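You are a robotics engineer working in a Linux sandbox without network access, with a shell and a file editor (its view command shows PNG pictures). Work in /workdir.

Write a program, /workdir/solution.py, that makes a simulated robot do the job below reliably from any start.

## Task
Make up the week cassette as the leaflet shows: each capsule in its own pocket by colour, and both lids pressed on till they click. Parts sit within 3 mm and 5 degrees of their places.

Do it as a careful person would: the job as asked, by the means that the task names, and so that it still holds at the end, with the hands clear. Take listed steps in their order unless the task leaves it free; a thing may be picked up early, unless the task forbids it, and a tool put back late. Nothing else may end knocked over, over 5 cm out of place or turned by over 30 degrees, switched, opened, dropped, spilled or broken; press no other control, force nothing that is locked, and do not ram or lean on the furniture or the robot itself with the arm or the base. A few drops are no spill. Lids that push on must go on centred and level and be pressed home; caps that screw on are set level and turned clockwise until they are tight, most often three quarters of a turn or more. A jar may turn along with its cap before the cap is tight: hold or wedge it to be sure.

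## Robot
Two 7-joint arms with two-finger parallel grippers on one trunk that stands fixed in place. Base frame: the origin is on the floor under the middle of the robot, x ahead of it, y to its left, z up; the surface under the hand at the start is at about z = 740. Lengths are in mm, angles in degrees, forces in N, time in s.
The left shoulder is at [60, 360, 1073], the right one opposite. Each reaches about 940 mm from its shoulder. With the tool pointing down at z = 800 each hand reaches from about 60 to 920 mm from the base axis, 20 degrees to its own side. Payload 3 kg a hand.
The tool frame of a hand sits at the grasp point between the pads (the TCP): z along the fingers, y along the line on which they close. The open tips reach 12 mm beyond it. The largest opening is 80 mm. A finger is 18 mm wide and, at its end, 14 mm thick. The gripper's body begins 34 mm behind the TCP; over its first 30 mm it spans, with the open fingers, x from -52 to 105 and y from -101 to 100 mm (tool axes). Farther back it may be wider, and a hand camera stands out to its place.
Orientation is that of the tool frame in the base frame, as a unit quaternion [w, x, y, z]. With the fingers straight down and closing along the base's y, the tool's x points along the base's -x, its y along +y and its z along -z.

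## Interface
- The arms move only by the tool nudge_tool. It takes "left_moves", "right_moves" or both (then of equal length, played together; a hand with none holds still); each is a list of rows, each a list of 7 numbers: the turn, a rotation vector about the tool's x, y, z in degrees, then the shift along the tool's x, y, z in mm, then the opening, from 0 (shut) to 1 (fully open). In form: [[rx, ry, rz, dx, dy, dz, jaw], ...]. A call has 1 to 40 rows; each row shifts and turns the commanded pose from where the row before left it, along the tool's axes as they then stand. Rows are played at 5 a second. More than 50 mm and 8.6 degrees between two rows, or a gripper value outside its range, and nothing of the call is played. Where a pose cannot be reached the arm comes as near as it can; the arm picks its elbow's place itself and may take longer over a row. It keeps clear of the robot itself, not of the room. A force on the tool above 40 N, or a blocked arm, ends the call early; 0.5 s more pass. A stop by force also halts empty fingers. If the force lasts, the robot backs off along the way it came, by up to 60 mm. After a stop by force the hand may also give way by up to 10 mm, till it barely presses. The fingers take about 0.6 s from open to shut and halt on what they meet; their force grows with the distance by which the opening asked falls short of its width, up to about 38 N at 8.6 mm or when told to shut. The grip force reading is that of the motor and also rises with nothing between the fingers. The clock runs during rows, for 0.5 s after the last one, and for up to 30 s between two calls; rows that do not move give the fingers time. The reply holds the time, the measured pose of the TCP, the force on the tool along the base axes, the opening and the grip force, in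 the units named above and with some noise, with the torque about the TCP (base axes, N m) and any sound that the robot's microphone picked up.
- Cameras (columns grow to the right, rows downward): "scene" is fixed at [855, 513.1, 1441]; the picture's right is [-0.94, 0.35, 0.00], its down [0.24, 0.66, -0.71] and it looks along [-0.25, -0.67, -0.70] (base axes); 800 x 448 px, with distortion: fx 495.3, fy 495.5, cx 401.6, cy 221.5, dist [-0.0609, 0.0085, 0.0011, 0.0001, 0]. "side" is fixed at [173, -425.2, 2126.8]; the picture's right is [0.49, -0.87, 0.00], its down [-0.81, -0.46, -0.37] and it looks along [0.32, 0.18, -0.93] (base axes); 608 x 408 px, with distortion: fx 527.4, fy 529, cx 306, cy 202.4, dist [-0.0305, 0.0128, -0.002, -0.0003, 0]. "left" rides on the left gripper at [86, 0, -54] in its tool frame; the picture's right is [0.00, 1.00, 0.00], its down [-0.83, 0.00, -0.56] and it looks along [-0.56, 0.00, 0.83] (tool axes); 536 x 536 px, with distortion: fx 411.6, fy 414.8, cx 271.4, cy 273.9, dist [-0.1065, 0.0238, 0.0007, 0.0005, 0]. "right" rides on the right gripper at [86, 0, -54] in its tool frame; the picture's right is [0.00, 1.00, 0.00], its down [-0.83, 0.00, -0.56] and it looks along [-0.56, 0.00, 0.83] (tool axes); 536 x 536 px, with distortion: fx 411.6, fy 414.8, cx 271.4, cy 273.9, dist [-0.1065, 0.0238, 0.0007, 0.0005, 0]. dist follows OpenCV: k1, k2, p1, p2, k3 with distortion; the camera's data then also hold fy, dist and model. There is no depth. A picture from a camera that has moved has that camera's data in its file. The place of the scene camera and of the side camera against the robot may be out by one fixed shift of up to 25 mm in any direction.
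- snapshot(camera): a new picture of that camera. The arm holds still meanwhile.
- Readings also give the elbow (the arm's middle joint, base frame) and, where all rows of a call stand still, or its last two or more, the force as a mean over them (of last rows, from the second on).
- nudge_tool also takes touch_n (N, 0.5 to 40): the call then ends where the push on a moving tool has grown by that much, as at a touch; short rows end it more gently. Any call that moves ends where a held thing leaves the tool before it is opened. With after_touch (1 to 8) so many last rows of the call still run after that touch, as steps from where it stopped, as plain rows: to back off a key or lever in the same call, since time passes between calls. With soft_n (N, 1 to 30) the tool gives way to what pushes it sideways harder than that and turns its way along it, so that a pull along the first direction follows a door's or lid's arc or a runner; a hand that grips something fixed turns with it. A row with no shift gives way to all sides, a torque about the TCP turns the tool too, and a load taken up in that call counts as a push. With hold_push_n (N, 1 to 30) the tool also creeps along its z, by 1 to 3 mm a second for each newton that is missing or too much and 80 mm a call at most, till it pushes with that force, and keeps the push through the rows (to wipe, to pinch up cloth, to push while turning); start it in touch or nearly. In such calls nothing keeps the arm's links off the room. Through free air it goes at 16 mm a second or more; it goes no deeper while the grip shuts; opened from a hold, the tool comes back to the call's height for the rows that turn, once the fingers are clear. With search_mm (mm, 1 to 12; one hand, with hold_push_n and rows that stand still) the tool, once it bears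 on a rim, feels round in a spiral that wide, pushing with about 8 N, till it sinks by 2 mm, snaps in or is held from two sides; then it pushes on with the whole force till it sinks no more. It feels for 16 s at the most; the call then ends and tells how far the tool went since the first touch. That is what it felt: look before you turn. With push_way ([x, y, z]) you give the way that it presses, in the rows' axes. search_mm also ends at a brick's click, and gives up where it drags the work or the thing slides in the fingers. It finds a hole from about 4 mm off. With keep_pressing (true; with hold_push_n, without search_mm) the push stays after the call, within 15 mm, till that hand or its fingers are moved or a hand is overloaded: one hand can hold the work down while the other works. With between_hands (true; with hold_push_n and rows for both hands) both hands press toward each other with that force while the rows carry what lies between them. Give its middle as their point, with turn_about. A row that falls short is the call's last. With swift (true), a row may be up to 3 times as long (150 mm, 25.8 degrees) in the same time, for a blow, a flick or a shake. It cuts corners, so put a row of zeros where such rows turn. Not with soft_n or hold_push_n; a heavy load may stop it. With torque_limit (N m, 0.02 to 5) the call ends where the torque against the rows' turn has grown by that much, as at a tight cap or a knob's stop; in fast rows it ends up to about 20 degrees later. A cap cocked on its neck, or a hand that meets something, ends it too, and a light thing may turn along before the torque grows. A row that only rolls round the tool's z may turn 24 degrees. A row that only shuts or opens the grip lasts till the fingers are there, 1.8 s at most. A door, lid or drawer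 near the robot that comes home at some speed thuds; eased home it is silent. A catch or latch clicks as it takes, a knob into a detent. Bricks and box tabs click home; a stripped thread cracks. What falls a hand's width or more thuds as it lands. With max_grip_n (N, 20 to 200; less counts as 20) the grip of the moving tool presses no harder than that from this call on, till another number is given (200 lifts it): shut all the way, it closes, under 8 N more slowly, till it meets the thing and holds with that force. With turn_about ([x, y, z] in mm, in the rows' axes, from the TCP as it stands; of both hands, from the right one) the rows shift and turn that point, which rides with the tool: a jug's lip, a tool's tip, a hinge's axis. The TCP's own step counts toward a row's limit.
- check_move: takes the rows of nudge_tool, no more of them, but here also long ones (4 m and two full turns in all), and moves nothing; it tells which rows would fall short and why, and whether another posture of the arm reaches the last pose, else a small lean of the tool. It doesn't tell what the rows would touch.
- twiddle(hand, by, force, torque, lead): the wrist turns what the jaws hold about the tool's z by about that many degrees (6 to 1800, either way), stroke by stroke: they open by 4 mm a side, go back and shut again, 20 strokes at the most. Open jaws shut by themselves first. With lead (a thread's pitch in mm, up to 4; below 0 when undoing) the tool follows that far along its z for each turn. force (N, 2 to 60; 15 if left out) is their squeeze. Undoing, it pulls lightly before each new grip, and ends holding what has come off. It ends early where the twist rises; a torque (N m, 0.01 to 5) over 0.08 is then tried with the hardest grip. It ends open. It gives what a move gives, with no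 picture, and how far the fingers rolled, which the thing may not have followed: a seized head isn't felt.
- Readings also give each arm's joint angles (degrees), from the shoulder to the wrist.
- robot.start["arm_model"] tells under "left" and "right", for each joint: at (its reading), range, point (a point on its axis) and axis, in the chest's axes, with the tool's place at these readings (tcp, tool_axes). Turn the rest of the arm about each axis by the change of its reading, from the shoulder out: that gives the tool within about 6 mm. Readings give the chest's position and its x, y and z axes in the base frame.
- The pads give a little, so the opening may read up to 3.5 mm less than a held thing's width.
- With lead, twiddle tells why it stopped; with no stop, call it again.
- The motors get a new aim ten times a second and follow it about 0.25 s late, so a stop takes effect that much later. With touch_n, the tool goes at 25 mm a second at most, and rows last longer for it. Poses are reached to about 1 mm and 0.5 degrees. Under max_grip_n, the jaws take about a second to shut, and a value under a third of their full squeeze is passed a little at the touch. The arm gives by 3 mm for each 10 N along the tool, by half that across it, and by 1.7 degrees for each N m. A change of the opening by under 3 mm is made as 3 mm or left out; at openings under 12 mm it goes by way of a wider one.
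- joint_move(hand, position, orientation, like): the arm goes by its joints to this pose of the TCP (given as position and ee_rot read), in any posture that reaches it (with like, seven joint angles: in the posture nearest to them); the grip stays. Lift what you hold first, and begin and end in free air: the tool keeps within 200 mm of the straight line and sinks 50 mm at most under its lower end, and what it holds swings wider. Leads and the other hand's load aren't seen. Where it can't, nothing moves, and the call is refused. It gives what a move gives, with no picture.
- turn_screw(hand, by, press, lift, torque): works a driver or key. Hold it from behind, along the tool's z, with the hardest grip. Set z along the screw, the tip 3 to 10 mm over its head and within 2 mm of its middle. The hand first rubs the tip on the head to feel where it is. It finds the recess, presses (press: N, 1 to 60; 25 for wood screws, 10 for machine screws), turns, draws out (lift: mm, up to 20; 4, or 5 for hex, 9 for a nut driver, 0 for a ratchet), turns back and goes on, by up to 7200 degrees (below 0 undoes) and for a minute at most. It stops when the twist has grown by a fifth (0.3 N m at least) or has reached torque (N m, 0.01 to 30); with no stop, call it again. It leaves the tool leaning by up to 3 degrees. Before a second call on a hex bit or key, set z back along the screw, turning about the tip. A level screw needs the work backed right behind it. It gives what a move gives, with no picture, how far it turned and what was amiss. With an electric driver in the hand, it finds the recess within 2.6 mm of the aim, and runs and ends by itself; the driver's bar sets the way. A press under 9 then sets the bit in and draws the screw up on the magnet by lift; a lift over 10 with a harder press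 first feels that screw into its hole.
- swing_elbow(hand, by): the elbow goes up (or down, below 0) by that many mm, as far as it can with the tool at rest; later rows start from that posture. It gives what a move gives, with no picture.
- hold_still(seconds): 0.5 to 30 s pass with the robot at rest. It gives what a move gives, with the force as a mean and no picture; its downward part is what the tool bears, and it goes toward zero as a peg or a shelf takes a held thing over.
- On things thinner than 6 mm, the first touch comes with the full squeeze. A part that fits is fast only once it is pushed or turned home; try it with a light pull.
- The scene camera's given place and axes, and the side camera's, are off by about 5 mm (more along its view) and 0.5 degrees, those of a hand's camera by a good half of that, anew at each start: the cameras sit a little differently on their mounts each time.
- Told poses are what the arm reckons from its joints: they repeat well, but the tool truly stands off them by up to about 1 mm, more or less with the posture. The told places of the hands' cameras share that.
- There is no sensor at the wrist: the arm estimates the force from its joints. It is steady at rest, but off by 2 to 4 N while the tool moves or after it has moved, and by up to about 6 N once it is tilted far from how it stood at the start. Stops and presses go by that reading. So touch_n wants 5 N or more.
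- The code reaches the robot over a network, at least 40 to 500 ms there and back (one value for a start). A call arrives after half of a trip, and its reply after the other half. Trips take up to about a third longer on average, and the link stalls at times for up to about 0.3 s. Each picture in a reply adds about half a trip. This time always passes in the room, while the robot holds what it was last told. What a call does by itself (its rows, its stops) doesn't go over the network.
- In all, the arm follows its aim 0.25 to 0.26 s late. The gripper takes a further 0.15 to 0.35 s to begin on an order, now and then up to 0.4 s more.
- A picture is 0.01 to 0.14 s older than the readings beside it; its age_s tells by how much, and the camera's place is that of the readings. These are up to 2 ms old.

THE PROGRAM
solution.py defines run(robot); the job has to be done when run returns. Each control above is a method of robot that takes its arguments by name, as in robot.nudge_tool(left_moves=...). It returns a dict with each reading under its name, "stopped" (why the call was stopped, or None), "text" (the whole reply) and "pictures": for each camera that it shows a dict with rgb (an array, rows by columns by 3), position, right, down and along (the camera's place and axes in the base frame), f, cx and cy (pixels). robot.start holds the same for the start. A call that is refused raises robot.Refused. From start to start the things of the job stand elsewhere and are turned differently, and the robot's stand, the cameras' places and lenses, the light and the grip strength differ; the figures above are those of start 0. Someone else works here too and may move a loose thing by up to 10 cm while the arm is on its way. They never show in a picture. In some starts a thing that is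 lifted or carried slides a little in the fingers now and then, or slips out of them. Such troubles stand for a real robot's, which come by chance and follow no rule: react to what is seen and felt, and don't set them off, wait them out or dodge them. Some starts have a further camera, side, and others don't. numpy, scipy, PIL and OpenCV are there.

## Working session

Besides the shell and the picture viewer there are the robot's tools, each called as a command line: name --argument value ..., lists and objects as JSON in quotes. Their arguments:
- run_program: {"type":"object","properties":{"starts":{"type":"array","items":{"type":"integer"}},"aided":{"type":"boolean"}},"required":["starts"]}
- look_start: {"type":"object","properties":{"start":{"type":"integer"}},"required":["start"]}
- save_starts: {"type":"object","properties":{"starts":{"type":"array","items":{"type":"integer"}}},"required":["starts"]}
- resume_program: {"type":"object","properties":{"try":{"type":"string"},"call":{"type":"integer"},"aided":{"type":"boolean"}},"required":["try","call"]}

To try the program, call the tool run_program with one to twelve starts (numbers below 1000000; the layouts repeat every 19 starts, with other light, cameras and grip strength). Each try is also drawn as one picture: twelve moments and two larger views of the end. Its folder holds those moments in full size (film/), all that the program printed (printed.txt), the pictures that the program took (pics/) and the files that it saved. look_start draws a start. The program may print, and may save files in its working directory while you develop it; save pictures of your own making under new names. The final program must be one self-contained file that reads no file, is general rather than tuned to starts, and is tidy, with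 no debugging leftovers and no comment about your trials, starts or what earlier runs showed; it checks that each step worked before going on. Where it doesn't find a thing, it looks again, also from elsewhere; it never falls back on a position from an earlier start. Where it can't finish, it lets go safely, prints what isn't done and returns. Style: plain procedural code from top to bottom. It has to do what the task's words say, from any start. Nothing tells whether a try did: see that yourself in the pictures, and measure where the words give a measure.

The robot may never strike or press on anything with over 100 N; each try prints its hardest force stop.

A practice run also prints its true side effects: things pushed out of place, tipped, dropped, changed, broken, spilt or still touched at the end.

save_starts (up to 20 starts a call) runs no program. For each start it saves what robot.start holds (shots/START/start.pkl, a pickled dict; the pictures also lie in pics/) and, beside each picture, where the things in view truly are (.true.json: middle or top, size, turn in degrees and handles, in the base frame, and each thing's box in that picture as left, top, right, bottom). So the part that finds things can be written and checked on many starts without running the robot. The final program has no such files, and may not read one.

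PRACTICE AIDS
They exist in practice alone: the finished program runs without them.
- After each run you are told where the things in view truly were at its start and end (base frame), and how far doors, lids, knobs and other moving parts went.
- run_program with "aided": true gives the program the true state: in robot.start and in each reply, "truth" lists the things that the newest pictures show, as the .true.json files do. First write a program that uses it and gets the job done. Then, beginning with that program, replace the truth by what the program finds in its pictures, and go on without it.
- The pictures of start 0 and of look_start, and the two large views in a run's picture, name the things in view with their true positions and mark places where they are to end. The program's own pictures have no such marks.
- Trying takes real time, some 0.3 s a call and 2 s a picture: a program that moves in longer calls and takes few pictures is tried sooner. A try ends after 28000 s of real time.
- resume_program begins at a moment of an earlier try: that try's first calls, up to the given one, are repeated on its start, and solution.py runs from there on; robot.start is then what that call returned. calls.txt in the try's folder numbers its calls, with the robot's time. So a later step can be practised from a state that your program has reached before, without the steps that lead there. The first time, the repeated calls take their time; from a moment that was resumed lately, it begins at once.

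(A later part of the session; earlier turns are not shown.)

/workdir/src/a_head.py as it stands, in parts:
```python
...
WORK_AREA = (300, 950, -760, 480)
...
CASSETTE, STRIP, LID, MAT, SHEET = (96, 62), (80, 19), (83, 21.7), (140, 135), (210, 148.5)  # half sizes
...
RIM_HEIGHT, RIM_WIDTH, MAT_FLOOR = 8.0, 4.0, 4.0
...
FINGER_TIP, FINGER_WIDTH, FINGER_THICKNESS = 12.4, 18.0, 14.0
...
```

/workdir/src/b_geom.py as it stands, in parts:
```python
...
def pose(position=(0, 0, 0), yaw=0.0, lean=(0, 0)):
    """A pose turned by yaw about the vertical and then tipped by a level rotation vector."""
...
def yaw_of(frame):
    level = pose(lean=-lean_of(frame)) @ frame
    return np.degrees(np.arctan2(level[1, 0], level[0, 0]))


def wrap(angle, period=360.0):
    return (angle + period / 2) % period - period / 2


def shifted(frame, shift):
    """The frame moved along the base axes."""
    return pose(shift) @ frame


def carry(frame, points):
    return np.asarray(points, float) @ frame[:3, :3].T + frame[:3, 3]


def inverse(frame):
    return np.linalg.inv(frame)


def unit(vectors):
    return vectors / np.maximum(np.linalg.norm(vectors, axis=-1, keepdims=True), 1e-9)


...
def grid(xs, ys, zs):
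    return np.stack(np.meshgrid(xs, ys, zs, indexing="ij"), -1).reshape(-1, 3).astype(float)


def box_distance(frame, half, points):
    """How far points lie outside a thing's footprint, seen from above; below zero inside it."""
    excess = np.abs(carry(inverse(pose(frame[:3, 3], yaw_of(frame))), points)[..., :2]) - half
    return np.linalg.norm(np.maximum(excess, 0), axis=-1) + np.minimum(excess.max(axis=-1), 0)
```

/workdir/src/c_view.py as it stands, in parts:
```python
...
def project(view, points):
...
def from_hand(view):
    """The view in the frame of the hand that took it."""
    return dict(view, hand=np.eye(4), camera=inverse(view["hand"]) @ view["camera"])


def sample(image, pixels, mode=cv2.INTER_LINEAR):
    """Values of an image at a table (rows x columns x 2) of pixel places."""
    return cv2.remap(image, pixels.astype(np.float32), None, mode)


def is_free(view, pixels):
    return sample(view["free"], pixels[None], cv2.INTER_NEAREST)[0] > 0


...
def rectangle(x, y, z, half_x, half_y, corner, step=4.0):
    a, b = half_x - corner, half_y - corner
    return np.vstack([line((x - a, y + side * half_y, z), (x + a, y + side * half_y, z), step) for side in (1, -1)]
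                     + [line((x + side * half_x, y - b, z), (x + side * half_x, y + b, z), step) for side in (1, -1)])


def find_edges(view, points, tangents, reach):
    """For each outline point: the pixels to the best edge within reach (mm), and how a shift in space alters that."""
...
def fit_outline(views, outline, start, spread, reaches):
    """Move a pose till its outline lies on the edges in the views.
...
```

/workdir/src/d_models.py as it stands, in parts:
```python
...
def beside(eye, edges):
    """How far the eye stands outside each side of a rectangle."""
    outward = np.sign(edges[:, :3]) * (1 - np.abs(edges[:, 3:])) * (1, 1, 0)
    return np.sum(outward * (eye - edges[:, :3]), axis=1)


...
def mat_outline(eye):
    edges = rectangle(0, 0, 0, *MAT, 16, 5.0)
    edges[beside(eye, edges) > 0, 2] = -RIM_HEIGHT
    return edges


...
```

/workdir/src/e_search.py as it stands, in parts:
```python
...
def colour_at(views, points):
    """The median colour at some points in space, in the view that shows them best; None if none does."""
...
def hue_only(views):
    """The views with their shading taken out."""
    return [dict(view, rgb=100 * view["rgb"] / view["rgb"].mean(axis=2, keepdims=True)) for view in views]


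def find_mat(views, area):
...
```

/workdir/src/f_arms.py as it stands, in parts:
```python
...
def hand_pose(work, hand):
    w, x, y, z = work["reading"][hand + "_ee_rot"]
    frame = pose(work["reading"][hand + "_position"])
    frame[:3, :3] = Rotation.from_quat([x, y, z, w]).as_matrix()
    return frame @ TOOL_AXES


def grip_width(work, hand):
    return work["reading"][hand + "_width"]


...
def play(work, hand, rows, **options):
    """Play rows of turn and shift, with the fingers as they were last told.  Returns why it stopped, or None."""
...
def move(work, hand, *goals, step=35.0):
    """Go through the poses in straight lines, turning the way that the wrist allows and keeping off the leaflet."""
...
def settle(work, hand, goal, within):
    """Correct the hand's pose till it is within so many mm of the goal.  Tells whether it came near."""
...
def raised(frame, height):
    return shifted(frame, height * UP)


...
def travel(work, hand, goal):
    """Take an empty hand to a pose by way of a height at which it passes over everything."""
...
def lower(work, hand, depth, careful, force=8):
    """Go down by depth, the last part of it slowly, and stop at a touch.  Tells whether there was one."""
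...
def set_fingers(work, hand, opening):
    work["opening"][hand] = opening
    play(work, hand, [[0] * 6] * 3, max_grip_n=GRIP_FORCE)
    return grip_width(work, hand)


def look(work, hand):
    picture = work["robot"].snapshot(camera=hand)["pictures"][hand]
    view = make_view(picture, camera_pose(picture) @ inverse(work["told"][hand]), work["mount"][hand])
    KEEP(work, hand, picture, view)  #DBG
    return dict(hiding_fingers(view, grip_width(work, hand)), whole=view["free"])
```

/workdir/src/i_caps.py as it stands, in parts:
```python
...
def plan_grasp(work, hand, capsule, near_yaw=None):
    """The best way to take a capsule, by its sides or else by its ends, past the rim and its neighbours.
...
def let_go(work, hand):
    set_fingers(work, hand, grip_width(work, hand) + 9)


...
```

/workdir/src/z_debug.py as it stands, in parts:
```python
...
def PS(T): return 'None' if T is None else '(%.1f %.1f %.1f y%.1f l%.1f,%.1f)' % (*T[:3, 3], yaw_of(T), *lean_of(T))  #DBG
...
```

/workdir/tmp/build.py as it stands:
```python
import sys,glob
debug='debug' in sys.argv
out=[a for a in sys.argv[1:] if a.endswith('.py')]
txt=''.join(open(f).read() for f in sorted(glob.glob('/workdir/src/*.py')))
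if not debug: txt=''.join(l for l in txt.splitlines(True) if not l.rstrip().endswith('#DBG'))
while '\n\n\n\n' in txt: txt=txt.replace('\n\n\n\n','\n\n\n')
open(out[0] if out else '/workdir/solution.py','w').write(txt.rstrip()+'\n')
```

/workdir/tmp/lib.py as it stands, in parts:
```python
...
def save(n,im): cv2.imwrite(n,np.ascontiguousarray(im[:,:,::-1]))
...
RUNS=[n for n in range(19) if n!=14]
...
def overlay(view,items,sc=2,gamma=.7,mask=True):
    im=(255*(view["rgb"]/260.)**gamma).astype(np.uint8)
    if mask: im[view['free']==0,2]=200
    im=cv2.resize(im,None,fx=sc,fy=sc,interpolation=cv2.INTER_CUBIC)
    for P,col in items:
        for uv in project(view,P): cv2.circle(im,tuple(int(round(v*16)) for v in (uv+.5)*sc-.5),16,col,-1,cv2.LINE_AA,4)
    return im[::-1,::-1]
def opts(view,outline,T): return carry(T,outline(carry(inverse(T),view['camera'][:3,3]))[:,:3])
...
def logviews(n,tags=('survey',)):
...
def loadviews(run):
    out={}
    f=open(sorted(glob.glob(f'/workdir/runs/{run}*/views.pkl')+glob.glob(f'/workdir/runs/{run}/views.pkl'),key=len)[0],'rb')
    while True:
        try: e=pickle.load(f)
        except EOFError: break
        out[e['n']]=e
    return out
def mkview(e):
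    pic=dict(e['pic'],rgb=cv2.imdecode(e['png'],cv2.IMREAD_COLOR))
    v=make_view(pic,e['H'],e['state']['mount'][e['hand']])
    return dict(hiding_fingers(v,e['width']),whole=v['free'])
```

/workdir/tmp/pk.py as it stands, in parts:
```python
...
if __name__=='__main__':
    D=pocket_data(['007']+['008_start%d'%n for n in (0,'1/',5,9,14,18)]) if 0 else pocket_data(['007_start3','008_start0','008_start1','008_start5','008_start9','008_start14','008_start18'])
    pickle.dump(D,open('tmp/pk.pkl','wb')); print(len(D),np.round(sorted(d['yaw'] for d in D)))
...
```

View /workdir/tmp/o.png

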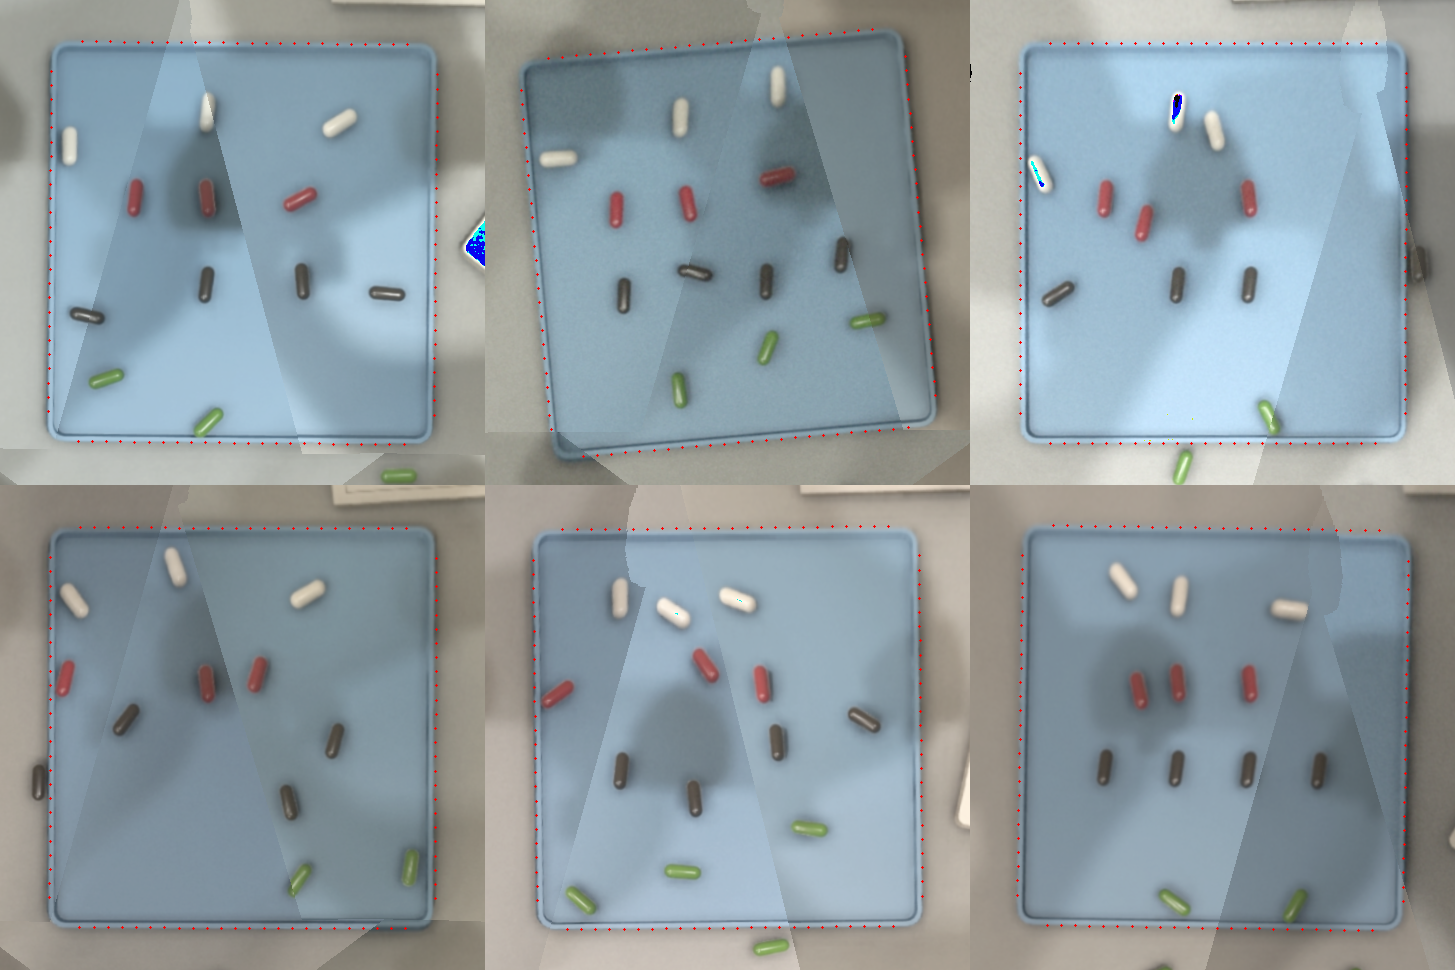

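```bash
cd /workdir && cat > tmp/m3.py <<'E'
exec(open('/workdir/tmp/lib.py').read())
# per-side offsets
def side_off(V,m,half,zlow=True):
    out=[]
    for ax,s in ((0,1),(0,-1),(1,1),(1,-1)):
        res=[]
        for v in V:
            eye=carry(inverse(m),v['camera'][:3,3])
            e=rectangle(0,0,0,*half,16,5.0)
            b=beside(eye,e)>0
            e[b,2]=-RIM_HEIGHT
            k=np.abs(e[:,ax]-s*half[ax])<1e-6
            e=e[k]; 
            off,slope,seen,found=find_edges(v,carry(m,e[:,:3]),e[:,3:]@m[:3,:3].T,4)
            n=m[:3,ax]*s
            if found.sum()>8:
                d=off[found]/(slope[found]@n)
                res.append((np.median(d),int(b[k][0]),found.sum()))
        out.append(res)
    return out
A=[]
for n in RUNS:
    V,T=logviews(n)
    m=find_mat(V,WORK_AREA)
    if abs(wrap(yaw_of(m)))>90: m=m@pose(yaw=180)
    o=side_off(hue_only(V),m,MAT)
    A.append(o)
    if n<4: print(n,[[(round(a,1),b) for a,b,c in r] for r in o])
for i in range(4):
    for b in (0,1):
        d=[x[0] for o in A for x in o[i] if x[1]==b]
        if d: print(i,b,np.round([np.mean(d),np.std(d)],2),len(d))
E
python3 tmp/m3.py
cat > tmp/m4.py <<'E'
exec(open('/workdir/tmp/lib.py').read())
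for r in ('008_start9','008_start0','008_start5','008_start14'):
    E=loadviews(r); last=None
    for n,e in E.items():
        m=e['state']['mat']
        if m is not None and (last is None or np.abs(m-last).max()>0.3): print(n,'%.1f %.1f %.1f'%(*m[:2,3],yaw_of(m)),end=' | ')
        last=m
    print()
E
python3 tmp/m4.py
```

```text
0 [[(np.float64(-0.2), 0), (np.float64(0.1), 0), (np.float64(0.5), 0)], [(np.float64(-1.2), 1), (np.float64(0.8), 0), (np.float64(0.5), 0), (np.float64(-0.1), 0), (np.float64(-1.9), 1)], [(np.float64(-0.0), 1), (np.float64(-0.1), 1), (np.float64(0.4), 0)], [(np.float64(0.2), 0), (np.float64(-0.2), 0), (np.float64(0.4), 0)]]
1 [[(np.float64(0.3), 0), (np.float64(-0.4), 0), (np.float64(-0.1), 0)], [(np.float64(-1.5), 1), (np.float64(-0.9), 0), (np.float64(0.6), 0), (np.float64(0.6), 0), (np.float64(-1.2), 1)], [(np.float64(1.1), 0), (np.float64(-0.6), 0), (np.float64(0.5), 0)], [(np.float64(-0.6), 0), (np.float64(0.2), 0), (np.float64(0.7), 0), (np.float64(0.0), 1), (np.float64(-0.1), 1)]]
2 [[(np.float64(-0.6), 0), (np.float64(0.6), 0), (np.float64(-0.7), 0)], [(np.float64(-0.3), 1), (np.float64(0.2), 0), (np.float64(-0.6), 1)], [(np.float64(-0.2), 1), (np.float64(1.0), 0), (np.float64(0.8), 0)], [(np.float64(-0.2), 0), (np.float64(0.1), 1), (np.float64(0.7), 1)]]
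3 [[(np.float64(-0.5), 0), (np.float64(-0.1), 0), (np.float64(2.7), 0)], [(np.float64(-1.1), 1), (np.float64(-0.3), 0), (np.float64(-3.4), 1)], [(np.float64(-0.7), 1), (np.float64(0.6), 1), (np.float64(0.2), 0)], [(np.float64(0.1), 0), (np.float64(-0.2), 0), (np.float64(0.2), 0)]]
0 0 [-0.03  0.98] 52
1 0 [0.28 0.74] 37
1 1 [-1.02  1.02] 41
2 0 [0.28 0.44] 39
2 1 [-0.06  0.53] 18
3 0 [0.23 0.47] 42
3 1 [-0.3   1.11] 29
12 666.0 73.3 -0.2 | 28 664.7 77.0 -0.6 | 32 660.7 77.8 -0.0 | 36 663.6 77.8 -0.3 | 40 666.7 75.8 -0.1 | 44 663.1 75.8 -0.0 | 48 666.2 76.3 -0.3 | 52 665.6 75.1 -0.1 | 54 661.3 78.6 0.0 | 58 669.1 74.6 -0.5 | 62 664.7 72.8 -0.2 | 67 666.0 74.3 -0.1 | 71 661.3 75.4 -0.2 | 75 664.3 72.1 -0.1 | 
12 680.8 76.2 -0.6 | 23 679.6 78.0 -0.5 | 27 679.0 78.8 -0.6 | 31 682.6 78.3 -0.7 | 35 680.0 77.6 -0.5 | 39 681.0 76.7 -0.6 | 41 679.9 78.2 -0.6 | 45 680.3 77.8 -0.6 | 49 679.4 77.0 -0.4 | 51 679.0 77.6 -0.5 | 55 680.1 78.2 -0.5 | 59 678.3 76.9 -0.4 | 63 677.0 77.5 -0.6 | 67 679.8 77.2 -0.5 | 71 680.4 76.8 -0.4 | 75 678.8 74.6 -0.4 | 77 679.5 77.8 -0.6 | 79 679.4 78.2 -0.6 | 81 678.8 74.9 -0.4 | 83 678.6 75.5 -0.4 | 85 679.6 77.9 -0.5 | 89 678.7 75.1 -0.4 | 91 679.1 75.1 -0.4 | 93 679.5 77.6 -0.6 | 95 680.8 77.3 -0.7 | 
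12 716.1 226.1 0.0 | 23 717.8 227.0 -0.0 | 27 716.0 225.5 0.3 | 31 715.9 226.1 0.2 | 35 715.0 225.2 0.2 | 39 716.6 226.6 0.1 | 43 714.8 224.7 0.1 | 51 716.7 226.0 0.1 | 55 716.1 226.0 0.2 | 66 715.5 224.8 0.0 | 70 716.0 225.4 0.3 | 74 715.0 225.6 0.1 | 78 716.2 225.8 0.2 | 82 716.6 224.6 -0.0 | 86 716.7 225.1 0.0 | 87 715.5 225.9 0.2 | 
12 714.6 175.4 -0.1 | 25 716.0 175.2 -0.1 | 29 714.4 175.8 -0.3 | 31 715.3 175.8 -0.0 | 35 716.8 175.6 0.1 | 39 714.1 174.9 -0.2 | 41 715.2 175.4 0.2 | 45 715.8 174.6 0.1 | 49 714.5 176.1 -0.3 | 57 716.6 175.7 -0.1 | 59 715.3 174.1 -0.0 | 63 716.2 175.4 -0.1 | 65 715.4 173.9 -0.0 | 69 716.3 174.7 0.1 | 75 715.9 175.0 0.0 | 79 713.9 175.3 -0.2 | 83 716.2 174.0 -0.2 | 87 714.2 175.6 -0.2 | 
```

```bash
cd /workdir && grep -n -B8 -A14 "40 N\|force on the tool\|stopped.*above" runs/008_start9/log.txt | cut -c1-230 | head -70
```

```text
166-  grasp (0.0 -0.0 8.6 y-90.0 l0.0,0.2) open 34.2 depth 3.8
167-settle 0.37 0.39
168-  held (-0.2 0.5 -11.3 y90.2 l0.7,-0.1) 0
169-   #95    #96 capsule right green (568.0 -37.4 749.4 y-8.4 l0.0,0.1) 1.0 T[568 -39 749 y173 t30]
170-  grasp (-0.0 -0.0 8.6 y90.0 l0.0,-0.1) open 34.2 depth 3.8
171-  held (0.6 0.3 -11.4 y-89.8 l0.6,-0.3) 0
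172-   #97    #98 capsule left green (567.9 -41.6 750.3 y-8.1 l0.0,0.3) 1.0 T[568 -39 749 y173 t30]
173-  grasp (-0.0 -0.0 8.4 y-90.0 l0.0,-0.3) open 34.2 depth 4.0
174:stopped left in row 2 (left hand): the force on the tool passed its limit at 40 N (the readings are from after the stop); the commanded pose is now the measured one (567.7 -42.3 760.5 y-97.9 l0.0,0.0)
175-  held (-0.8 -0.9 -10.2 y89.8 l-0.6,-0.2) 24.4
176-   #99    #100 capsule right green (570.0 -17.3 749.5 y10.4 l-0.2,1.1) 1.0 T[569 -18 749 y-169 t30]
177-  grasp (-0.2 -0.0 8.6 y0.0 l0.0,-1.1) open 18.4 depth 3.8
178-  held (0.2 0.5 -8.7 y0.2 l-0.2,1.4) 8.9
179-   #101 cassette (615.4 -264.8 755.5 y-91.9 l-0.2,-0.2) 0.86 0.56 T[615 -265 747 y-92 t0]
180-  in hand (-0.4 0.0 -8.5 y-0.5 l-0.2,-0.6) 0.98
181-   #102 cassette (615.4 -264.7 755.3 y-91.9 l-0.1,-0.3) 0.94 0.82 T[615 -265 747 y-92 t0]
182-  pocket evening 5 [71. 94. 40.] [100. 117. 130.] green (-0.0 -0.4 -6.0 y-0.5 l0.0,0.4) 0.98 R[-0.9 -1.3 z758 yaw 0]
183-=== pocket evening 6 775.5
184-   #103    #104 capsule left black (628.3 215.0 745.6 y-2.1 l0.0,0.5) 0.76 T[627 256 745 y0 t61]
185-  grasp (-0.1 6.0 8.6 y-90.0 l-0.0,-0.5) open 34.2 depth 3.8
186-stopped left in row 4 (left hand): touch (628.3 219.9 760.3 y-89.6 l-0.3,-0.2)
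187-  held (6.1 0.3 -15.6 y90.0 l-0.7,0.3) 0
188-   #105    #106 capsule left black (627.5 255.0 745.4 y1.2 l0.0,-0.0) 1.0 T[627 256 745 y0 t61]
```

```bash
cd /workdir && cat > tmp/m5.py <<'E'
exec(open('/workdir/tmp/lib.py').read())
E=loadviews('008_start9')
m0=E[12]['state']['mat']
ims=[]
for n in (28,32,58,75,93,103):
    e=E[n]; v=mkview(e)
    ims.append(overlay(v,[(opts(v,mat_outline,m0),(255,0,0)),(opts(v,mat_outline,e['state']['mat']),(0,255,0))],sc=1,mask=False))
save('/workdir/tmp/o.png',np.vstack([np.hstack(ims[:3]),np.hstack(ims[3:])]))
E
python3 tmp/m5.py; grep -n "stopped\|held" runs/008_start9/log.txt | cut -c1-150 | sed -n 8,60p
```

```text
52:  held (0.5 0.1 -9.0 y0.2 l-0.2,-0.3) 8.8
60:  held (0.2 -0.2 -8.4 y0.0 l0.3,-0.4) 8.8
68:  held (-0.1 -0.3 -8.7 y0.3 l-0.0,0.7) 8.8
76:  held (0.5 0.1 -8.7 y-0.1 l0.1,-0.7) 8.8
84:  held (-0.5 -0.7 -9.2 y90.0 l-0.0,12.1) 24.4
92:  held (-0.5 0.5 -8.5 y15.2 l1.1,-4.3) 8.8
95:  held (-0.6 -0.2 -9.7 y-0.0 l-0.0,1.9) 8.7
103:  held (-0.6 -0.2 -9.8 y-0.4 l-0.1,0.3) 8.9
111:  held (-2.6 -2.7 -9.6 y105.0 l-6.7,2.9) 24.2
112:stopped left in row 3 (left hand): the held thing left the tool; the commanded pose is now the measured one (719.1 103.3 796.3 y-78.0 l-1.8,-5.5)
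116:  held (-0.6 -0.2 -9.7 y179.7 l0.1,-4.1) 8.9
124:  held (0.3 -0.2 -8.9 y-0.3 l-0.1,-0.9) 8.8
132:  held (-5.9 -0.3 -8.6 y-105.1 l0.6,-0.0) 8.7
141:  held (-2.4 -0.1 -10.1 y89.9 l0.6,5.6) 24.4
149:  held (-0.2 0.7 -11.4 y90.3 l-0.1,0.2) 0
152:  held (-0.2 0.1 -11.4 y-89.8 l0.6,-0.1) 0
155:stopped right in row 7 (right hand): touch (568.8 -36.9 760.3 y83.5 l0.2,-0.3)
156:  held (-0.2 0.4 -11.6 y-90.1 l0.5,0.2) 0
159:stopped left in row 6 (left hand): touch (567.6 -42.1 760.4 y-98.1 l0.0,0.0)
160:  held (0.7 0.1 -11.7 y-90.2 l-0.7,0.0) 0
163:stopped left in row 6 (left hand): touch (567.9 -42.7 760.5 y-96.1 l0.0,0.0)
164:  held (-0.3 -0.4 -11.8 y90.0 l-0.2,0.0) 0
168:  held (-0.2 0.5 -11.3 y90.2 l0.7,-0.1) 0
171:  held (0.6 0.3 -11.4 y-89.8 l0.6,-0.3) 0
174:stopped left in row 2 (left hand): the force on the tool passed its limit at 40 N (the readings are from after the stop); the commanded pose is no
175:  held (-0.8 -0.9 -10.2 y89.8 l-0.6,-0.2) 24.4
178:  held (0.2 0.5 -8.7 y0.2 l-0.2,1.4) 8.9
186:stopped left in row 4 (left hand): touch (628.3 219.9 760.3 y-89.6 l-0.3,-0.2)
187:  held (6.1 0.3 -15.6 y90.0 l-0.7,0.3) 0
190:  held (0.3 -0.1 -8.4 y-0.1 l0.0,0.1) 8.8
193:  held (0.3 -0.2 -8.7 y0.1 l0.2,-0.7) 8.9
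202:   #113 held (0.1 -0.0 -14.7 y-0.0 l0.0,0.1) 0.97
205:   #115 held (0.6 -0.1 -14.7 y-0.1 l0.0,0.3) 0.89
207:stopped right in row 10 (right hand): touch (645.2 -265.6 782.4 y88.9 l0.6,0.1)
209:stopped right in row 9 (right hand): touch (645.7 -265.3 782.3 y88.9 l0.5,-0.0)
211:stopped right in row 15 (right hand): touch (645.9 -265.5 778.2 y88.7 l0.4,-0.1)
216:   #118 held (0.3 0.4 -12.6 y-0.1 l0.2,0.3) 0.94
219:   #120 held (-0.3 0.4 -15.5 y0.1 l0.3,0.3) 0.7
220:stopped right in row 14 (right hand): touch (585.2 -263.3 780.1 y88.2 l0.5,-0.5)
222:stopped right in row 8 (right hand): touch (585.6 -263.4 778.7 y88.2 l0.5,-0.0)
```

View /workdir/tmp/o.png

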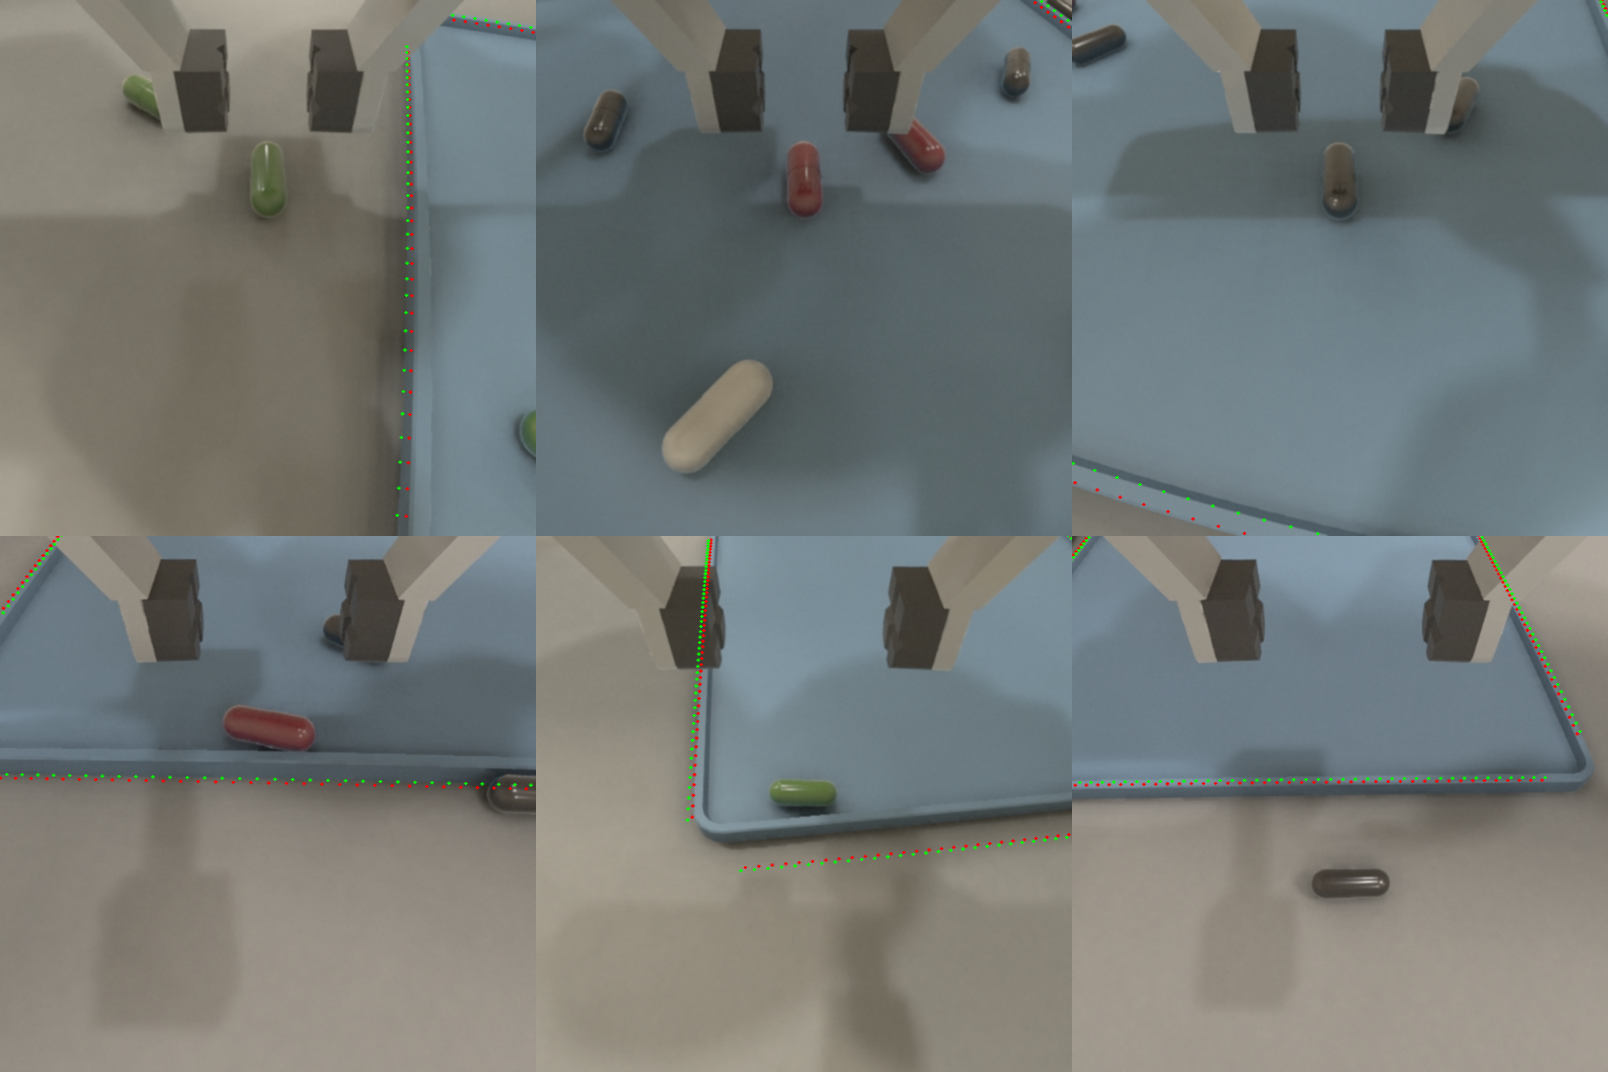

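```bash
cd /workdir && cat > tmp/m6.py <<'E'
exec(open('/workdir/tmp/lib.py').read())
def track_mat(view, mat):
    blue = colour_at([view], carry(mat, grid(np.arange(-120, 121, 10), np.arange(-120, 121, 10), -4)))
    pixels = project(view, carry(mat, grid(np.arange(-120, 121, 8), np.arange(-120, 121, 8), -4)))
    tint = np.log(view["rgb"][..., 2:] / view["rgb"][..., :1])
    pixels = pixels[is_free(view, pixels)]
    if len(pixels) < 20: return mat,0,0
    level = np.median(sample(tint, pixels[None]))
    mask = dict(view, rgb=np.repeat(100 + 50 * np.tanh((tint - level + 0.2) / 0.08), 3, axis=2))
    def outline(eye):
        edges = mat_outline(eye)
        return edges[unit(eye - edges[:, :3])[:, 2] > 0.6]
    if len(outline(carry(inverse(mat), view["camera"][:3, 3]))) < 10: return mat,0,0
    return fit_outline([mask], outline, mat, (2, 2, 0.01, 0.01, 0.01, 0.3), (14, 6, 3, 2))
for r in ('008_start9','008_start0','008_start5','008_start14','008_start18','008_start1'):
    E=loadviews(r); m=None
    for n,e in E.items():
        if m is None: m=e['state']['mat']
        if m is None or not e['state']['seated'] or abs(e['width']-40)>3 or e['H'][2,3]<800 or e['H'][2,3]>840: continue
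        f,share,shown=track_mat(mkview(e),m)
        if share>0.5: m=f; print(n,'%.1f %.1f %.1f %.2f'%(*m[:2,3],yaw_of(m),share),end=' | ')
        elif share>0: print(n,'x%.2f'%share,end=' | ')
    print('\n')
E
python3 tmp/m6.py
```

```text
27 664.9 73.3 -0.5 1.00 | 39 664.9 75.9 -0.4 1.00 | 43 663.0 75.8 -0.0 1.00 | 47 666.0 76.2 -0.2 1.00 | 51 665.2 75.0 -0.1 1.00 | 57 665.7 74.8 -0.2 1.00 | 61 664.7 72.7 -0.1 1.00 | 66 664.7 74.3 -0.2 1.00 | 70 664.7 75.5 -0.2 1.00 | 74 664.3 71.9 -0.2 0.90 | 78 664.3 84.1 -0.0 1.00 | 79 664.3 83.8 0.2 1.00 | 83 665.8 85.2 0.1 1.00 | 85 665.8 85.3 0.1 1.00 | 87 666.1 85.0 0.1 1.00 | 89 665.4 80.3 0.1 1.00 | 91 665.7 80.3 0.1 1.00 | 93 665.8 85.2 0.1 1.00 | 95 666.0 85.1 0.1 1.00 | 97 665.6 80.4 0.1 1.00 | 99 667.4 82.6 0.0 1.00 | 103 664.8 79.6 0.1 1.00 | 105 664.8 81.1 -0.2 1.00 | 107 663.1 83.4 -0.1 1.00 | 

19 680.7 79.0 -0.7 0.77 | 22 679.6 78.2 -0.5 1.00 | 26 679.6 78.5 -0.5 1.00 | 38 681.1 77.2 -0.5 1.00 | 40 680.0 78.5 -0.6 1.00 | 44 680.1 78.0 -0.6 1.00 | 48 678.9 77.2 -0.5 1.00 | 50 678.8 77.8 -0.5 0.98 | 54 680.2 78.8 -0.5 1.00 | 58 678.0 76.7 -0.5 1.00 | 62 677.4 77.4 -0.5 1.00 | 66 677.4 77.2 -0.6 1.00 | 74 679.2 77.2 -0.3 1.00 | 76 679.5 78.3 -0.5 1.00 | 78 679.4 78.6 -0.5 1.00 | 80 679.1 77.3 -0.3 1.00 | 82 679.0 77.3 -0.3 1.00 | 84 679.5 78.4 -0.5 1.00 | 86 679.5 78.2 -0.5 1.00 | 88 679.0 77.2 -0.4 1.00 | 90 679.4 77.2 -0.3 1.00 | 92 679.5 78.2 -0.5 1.00 | 94 679.5 77.5 -0.6 1.00 | 

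22 717.8 226.1 0.0 1.00 | 26 717.8 225.4 0.2 1.00 | 30 716.1 225.4 0.2 1.00 | 34 716.1 225.1 0.2 1.00 | 38 716.7 226.7 0.1 1.00 | 42 714.5 226.7 0.1 1.00 | 46 714.6 226.7 0.1 1.00 | 50 715.9 225.7 0.0 1.00 | 54 715.5 226.0 0.1 1.00 | 73 715.5 225.8 0.1 1.00 | 77 715.5 226.2 0.0 0.71 | 81 716.7 225.1 0.1 1.00 | 85 716.8 225.7 0.1 1.00 | 86 716.8 226.2 0.2 0.91 | 

19 716.6 175.2 0.0 0.56 | 21 716.6 175.2 0.0 0.58 | 24 716.4 175.2 0.1 1.00 | 28 716.4 175.2 0.1 1.00 | 30 715.4 175.2 -0.0 1.00 | 34 717.1 175.6 0.1 1.00 | 38 713.9 174.9 -0.2 1.00 | 40 715.0 175.9 0.1 1.00 | 44 716.1 175.1 0.1 1.00 | 48 714.4 176.0 -0.2 1.00 | 52 714.4 176.5 -0.4 1.00 | 56 716.7 176.5 -0.1 1.00 | 58 715.3 174.1 -0.1 1.00 | 62 716.1 174.1 -0.1 1.00 | 64 715.4 174.1 -0.1 1.00 | 68 715.4 175.0 0.0 1.00 | 72 716.2 174.7 -0.2 1.00 | 74 716.3 175.3 0.0 1.00 | 82 716.4 173.9 -0.1 1.00 | 86 716.4 175.5 -0.2 1.00 | 

26 713.6 79.9 -0.1 1.00 | 36 716.3 79.9 -0.4 1.00 | 40 716.3 75.7 -0.2 1.00 | 44 718.1 75.3 -0.2 1.00 | 48 718.1 73.9 -0.2 1.00 | 50 713.2 75.7 -0.1 1.00 | 54 716.3 74.8 -0.1 1.00 | 58 714.0 75.6 -0.1 1.00 | 62 714.1 75.6 -0.2 1.00 | 66 715.2 75.2 -0.3 1.00 | 70 717.4 76.3 -0.2 1.00 | 74 717.4 75.1 -0.1 1.00 | 78 713.5 75.1 -0.2 1.00 | 80 713.5 75.8 -0.1 1.00 | 84 713.5 76.2 -0.1 1.00 | 88 714.0 78.6 -0.0 1.00 | 92 714.0 74.9 -0.3 1.00 | 

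19 671.4 196.7 2.7 1.00 | 24 671.3 198.5 2.7 1.00 | 26 671.4 198.0 2.7 1.00 | 33 671.5 195.3 3.0 1.00 | 37 670.1 195.2 3.0 1.00 | 41 670.1 194.8 3.0 1.00 | 45 671.2 194.9 3.1 1.00 | 49 669.5 194.8 2.9 1.00 | 53 669.6 198.8 3.0 1.00 | 61 670.3 197.1 3.0 1.00 | 65 670.3 196.0 3.0 1.00 | 69 670.3 196.7 3.0 1.00 | 73 670.3 197.6 3.0 1.00 | 77 670.9 197.7 3.1 1.00 | 81 670.9 197.1 3.1 1.00 | 
```

```bash
cd /workdir
grep -n "pocket morning 0" -A8 runs/008_start0/log.txt | cut -c1-200
cat > tmp/d2.py <<'E'
def drive(work, hand):
    caps = [c for c in work['capsules'] if box_distance(work['mat'], MAT, c['pose'][:3, 3]) < -40 and plan_grasp(work, hand, c)[0] < 1.5]
    print(len(caps))
    for c, depth in zip(caps, (1.5, 0.7, 0.0, -0.7, -1.5, -2.3)):
        _, grasp, opening, d0 = plan_grasp(work, hand, c)
        work['opening'][hand] = opening
        travel(work, hand, raised(grasp, 24))
        v = look(work, hand)
        frame, share, _ = fit_outline([v], capsule_outline, c['pose'], (3, 3, 0.01, 0.01, 0.01, 8), (3, 1.5, 1))
        c['pose'] = frame
        _, grasp, opening, d0 = plan_grasp(work, hand, c, yaw_of(grasp))
        grasp = raised(grasp, d0 - depth)
        move(work, hand, raised(grasp, 13)); settle(work, hand, raised(grasp, 13), 0.5)
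        lower(work, hand, hand_pose(work, hand)[2, 3] - grasp[2, 3], 5)
        held = inverse(hand_pose(work, hand)) @ frame
        w = set_fingers(work, hand, 0)
        print(c['colour'], 'depth', depth, 'real', round(FINGER_TIP + held[2, 3], 1), 'w', w, work['reading'][hand + '_force'], PS(inverse(grasp) @ hand_pose(work, hand)))
        move(work, hand, raised(grasp, 20), step=15.); w1 = grip_width(work, hand)
        move(work, hand, shifted(grasp, (0, -100, 25)), shifted(grasp, (0, 0, 25)))
        play(work, hand, [[0] * 6] * 15); w2 = grip_width(work, hand)
        v = look(work, hand)
        f, share, _ = fit_outline([from_hand(dict(v, free=v['whole']))], capsule_outline, held, (3, 0.3, 2, 0.01, 3, 3), (3.5, 2, 1))
        print('   ', w1, w2, PS(f), round(share, 2))
        lower(work, hand, hand_pose(work, hand)[2, 3] - grasp[2, 3], 5)
        let_go(work, hand)
E
python3 tmp/dev.py 008_start0 22 tmp/d2.py
```

```text
33:=== pocket morning 0 150.9
34-   #22    #23 capsule right green (584.2 173.4 748.9 y108.5 l0.0,0.0) 1.0 T[584 172 749 y109 t0]
35-  grasp (0.0 -0.0 8.6 y0.0 l0.0,0.1) open 18.4 depth 3.8
36-settle 0.76 0.37
37-  held (-0.2 0.3 -9.1 y0.3 l0.2,-0.1) 8.8
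38-   #24 cassette (663.1 -187.4 754.8 y-128.0 l-0.1,-0.2) 0.93 0.43 T[663 -188 747 y-128 t0]
39-  in hand (0.2 0.0 -8.8 y0.1 l0.2,-3.7) 1.0
40-   #25 cassette (662.9 -187.3 754.6 y-128.1 l-0.1,-0.2) 0.92 0.7 T[663 -188 747 y-128 t0]
41:  pocket morning 0 [70. 91. 48.] [173. 152.  82.] green (0.2 0.7 -6.0 y0.7 l-0.0,0.3) 1.0 R[0.6 0.4 z758 yaw 0]
42-=== pocket morning 1 185.4
43-   #26    #27 capsule right red (708.9 37.6 748.9 y117.7 l0.6,0.3) 1.0 T[709 36 749 y118 t0]
44-  grasp (0.1 0.0 8.6 y0.0 l-0.0,0.7) open 18.4 depth 3.8
45-  held (0.3 -0.7 -8.6 y0.3 l0.2,-0.8) 8.8
46-   #28 cassette (663.8 -187.9 754.6 y-128.1 l-0.1,-0.1) 0.93 0.53 T[663 -188 747 y-128 t0]
47-  in hand (0.2 0.0 -8.5 y-0.1 l0.2,-3.0) 1.0
48-   #29 cassette (663.0 -187.4 754.6 y-128.1 l-0.1,-0.1) 0.93 0.79 T[663 -188 747 y-128 t0]
49-  pocket morning 1 [103.  50.  47.] [172. 151.  82.] red (-0.2 0.7 -6.0 y0.8 l0.0,0.1) 0.95 R[0.8 1.0 z758 yaw 0]
resume 008_start0 call 85 hand right
```

resume_program --try "008_start0" --call 85 --aided true

```text
start 0: the program ran to its end; ended at 158 s after 0 calls; force stops 0; side effects: none; picture: runs/013_start0/film.png
truly, at the start (base frame, mm): week cassette middle [663.0, -188.0, 747.0], turned -128.0 degrees; morning strip middle [565.0, -492.0, 753.0], turned -83.0 degrees; moringa capsule middle [553.0, 101.0, 749.0], turned 134.0 degrees; beetroot capsule middle [709.0, 102.0, 749.0], turned 7.0 degrees; moringa capsule middle [426.0, -62.0, 745.0], turned 52.0 degrees; beetroot capsule middle [709.0, 36.0, 749.0], turned 118.0 degrees; moringa capsule middle [516.0, -32.0, 745.0], turned -88.0 degrees; calcium capsule middle [769.0, 102.0, 749.0], turned -7.0 degrees; calcium capsule middle [762.0, 9.0, 749.0], turned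 123.0 degrees; evening strip middle [633.0, -484.0, 753.0], turned -83.0 degrees; black seed capsule middle [628.0, 186.0, 749.0], turned 77.0 degrees; calcium capsule middle [746.0, 199.0, 749.0], turned 0.0 degrees; black seed capsule middle [649.0, 103.0, 749.0], turned -7.0 degrees; beetroot capsule middle [710.0, 152.0, 749.0], turned -7.0 degrees; black seed capsule middle [652.0, 35.0, 749.0], turned 5.0 degrees; moringa capsule middle [584.0, 172.0, 749.0], turned 109.0 degrees
truly, at the end (base frame, mm): week cassette middle [663.0, -188.0, 747.0], turned -128.0 degrees; morning strip middle [690.0, -204.0, 755.0], turned -128.0 degrees; moringa capsule middle [553.0, 101.0, 749.0], turned 134.0 degrees; beetroot capsule middle [709.0, 102.0, 749.0], turned 7.0 degrees; moringa capsule middle [426.0, -62.0, 745.0], turned 52.0 degrees; beetroot capsule middle [709.0, 36.0, 749.0], turned 118.0 degrees; moringa capsule middle [516.0, -32.0, 745.0], turned -88.0 degrees; calcium capsule middle [769.0, 102.0, 749.0], turned -7.0 degrees; calcium capsule middle [762.0, 9.0, 749.0], turned 123.0 degrees; evening strip middle [643.0, -167.0, 755.0], turned -128.0 degrees; black seed capsule middle [628.0, 186.0, 749.0], turned 77.0 degrees; calcium capsule middle [746.0, 199.0, 749.0], turned 0.0 degrees; black seed capsule middle [649.0, 103.0, 749.0], turned -7.0 degrees; beetroot capsule middle [710.0, 152.0, 749.0], turned -7.0 degrees; black seed capsule middle [652.0, 35.0, 749.0], turned 5.0 degrees; moringa capsule middle [584.0, 172.0, 749.0], turned 109.0 degrees
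0
```

```bash
cd /workdir && sed -i 's/^    caps = \[c for/    note_capsules(work, look_around(work, hand, np.array([680., 80, 0]), 0))\n    caps = [c for/; s/< 1.5\]/< 3]/' tmp/d2.py && python3 tmp/dev.py 008_start0 22 tmp/d2.py
```

```text
resume 008_start0 call 85 hand right
```

resume_program --try "008_start0" --call 85 --aided true

```text
start 0: the program ran to its end; ended at 285 s after 61 calls; force stops 0; side effects: none; picture: runs/014_start0/film.png
truly, at the start (base frame, mm): week cassette middle [663.0, -188.0, 747.0], turned -128.0 degrees; morning strip middle [565.0, -492.0, 753.0], turned -83.0 degrees; moringa capsule middle [553.0, 101.0, 749.0], turned 134.0 degrees; beetroot capsule middle [709.0, 102.0, 749.0], turned 7.0 degrees; moringa capsule middle [426.0, -62.0, 745.0], turned 52.0 degrees; beetroot capsule middle [709.0, 36.0, 749.0], turned 118.0 degrees; moringa capsule middle [516.0, -32.0, 745.0], turned -88.0 degrees; calcium capsule middle [769.0, 102.0, 749.0], turned -7.0 degrees; calcium capsule middle [762.0, 9.0, 749.0], turned 123.0 degrees; evening strip middle [633.0, -484.0, 753.0], turned -83.0 degrees; black seed capsule middle [628.0, 186.0, 749.0], turned 77.0 degrees; calcium capsule middle [746.0, 199.0, 749.0], turned 0.0 degrees; black seed capsule middle [649.0, 103.0, 749.0], turned -7.0 degrees; beetroot capsule middle [710.0, 152.0, 749.0], turned -7.0 degrees; black seed capsule middle [652.0, 35.0, 749.0], turned 5.0 degrees; moringa capsule middle [584.0, 172.0, 749.0], turned 109.0 degrees
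truly, at the end (base frame, mm): week cassette middle [663.0, -188.0, 747.0], turned -128.0 degrees; morning strip middle [690.0, -204.0, 755.0], turned -128.0 degrees; moringa capsule middle [554.0, 101.0, 749.0], turned 133.0 degrees; beetroot capsule middle [709.0, 102.0, 749.0], turned 7.0 degrees; moringa capsule middle [426.0, -62.0, 745.0], turned 52.0 degrees; beetroot capsule middle [710.0, 37.0, 749.0], turned 118.0 degrees; moringa capsule middle [516.0, -32.0, 745.0], turned -88.0 degrees; calcium capsule middle [769.0, 102.0, 749.0], turned -7.0 degrees; calcium capsule middle [762.0, 9.0, 749.0], turned 123.0 degrees; evening strip middle [643.0, -167.0, 755.0], turned -128.0 degrees; black seed capsule middle [628.0, 186.0, 749.0], turned 77.0 degrees; calcium capsule middle [746.0, 199.0, 749.0], turned 0.0 degrees; black seed capsule middle [649.0, 104.0, 749.0], turned -7.0 degrees; beetroot capsule middle [710.0, 152.0, 749.0], turned -7.0 degrees; black seed capsule middle [651.0, 34.0, 749.0], turned 4.0 degrees; moringa capsule middle [584.0, 172.0, 749.0], turned 110.0 degrees
4
black depth 1.5 real 1.1 w 8.8 [-1.2, 1.5, 0.1] (-0.1 -0.4 0.5 y0.0 l-0.2,0.1)
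    8.8 8.8 (-0.3 0.2 -10.7 y1.2 l0.2,-2.3) 0.95
green depth 0.7 real 0.6 w 8.7 [0.1, 0.2, 0.3] (0.3 0.0 0.3 y-0.3 l0.1,-0.2)
    8.7 8.7 (-0.2 -0.0 -11.3 y-0.1 l-0.1,-1.6) 1.0
black depth 0.0 real -0.5 w 8.7 [-0.5, -0.2, -0.8] (-0.1 -0.8 0.6 y0.1 l0.1,0.1)
    8.7 8.7 (-0.2 0.2 -12.4 y0.9 l-0.1,-1.1) 0.98
red depth -0.7 real -1.7 w 0.0 [-0.4, -0.3, 4.4] (-0.2 -0.7 4.4 y-0.0 l-0.2,0.1)
    0.0 0.0 (0.6 0.1 -14.0 y-0.4 l-0.1,-0.0) 0.0
```

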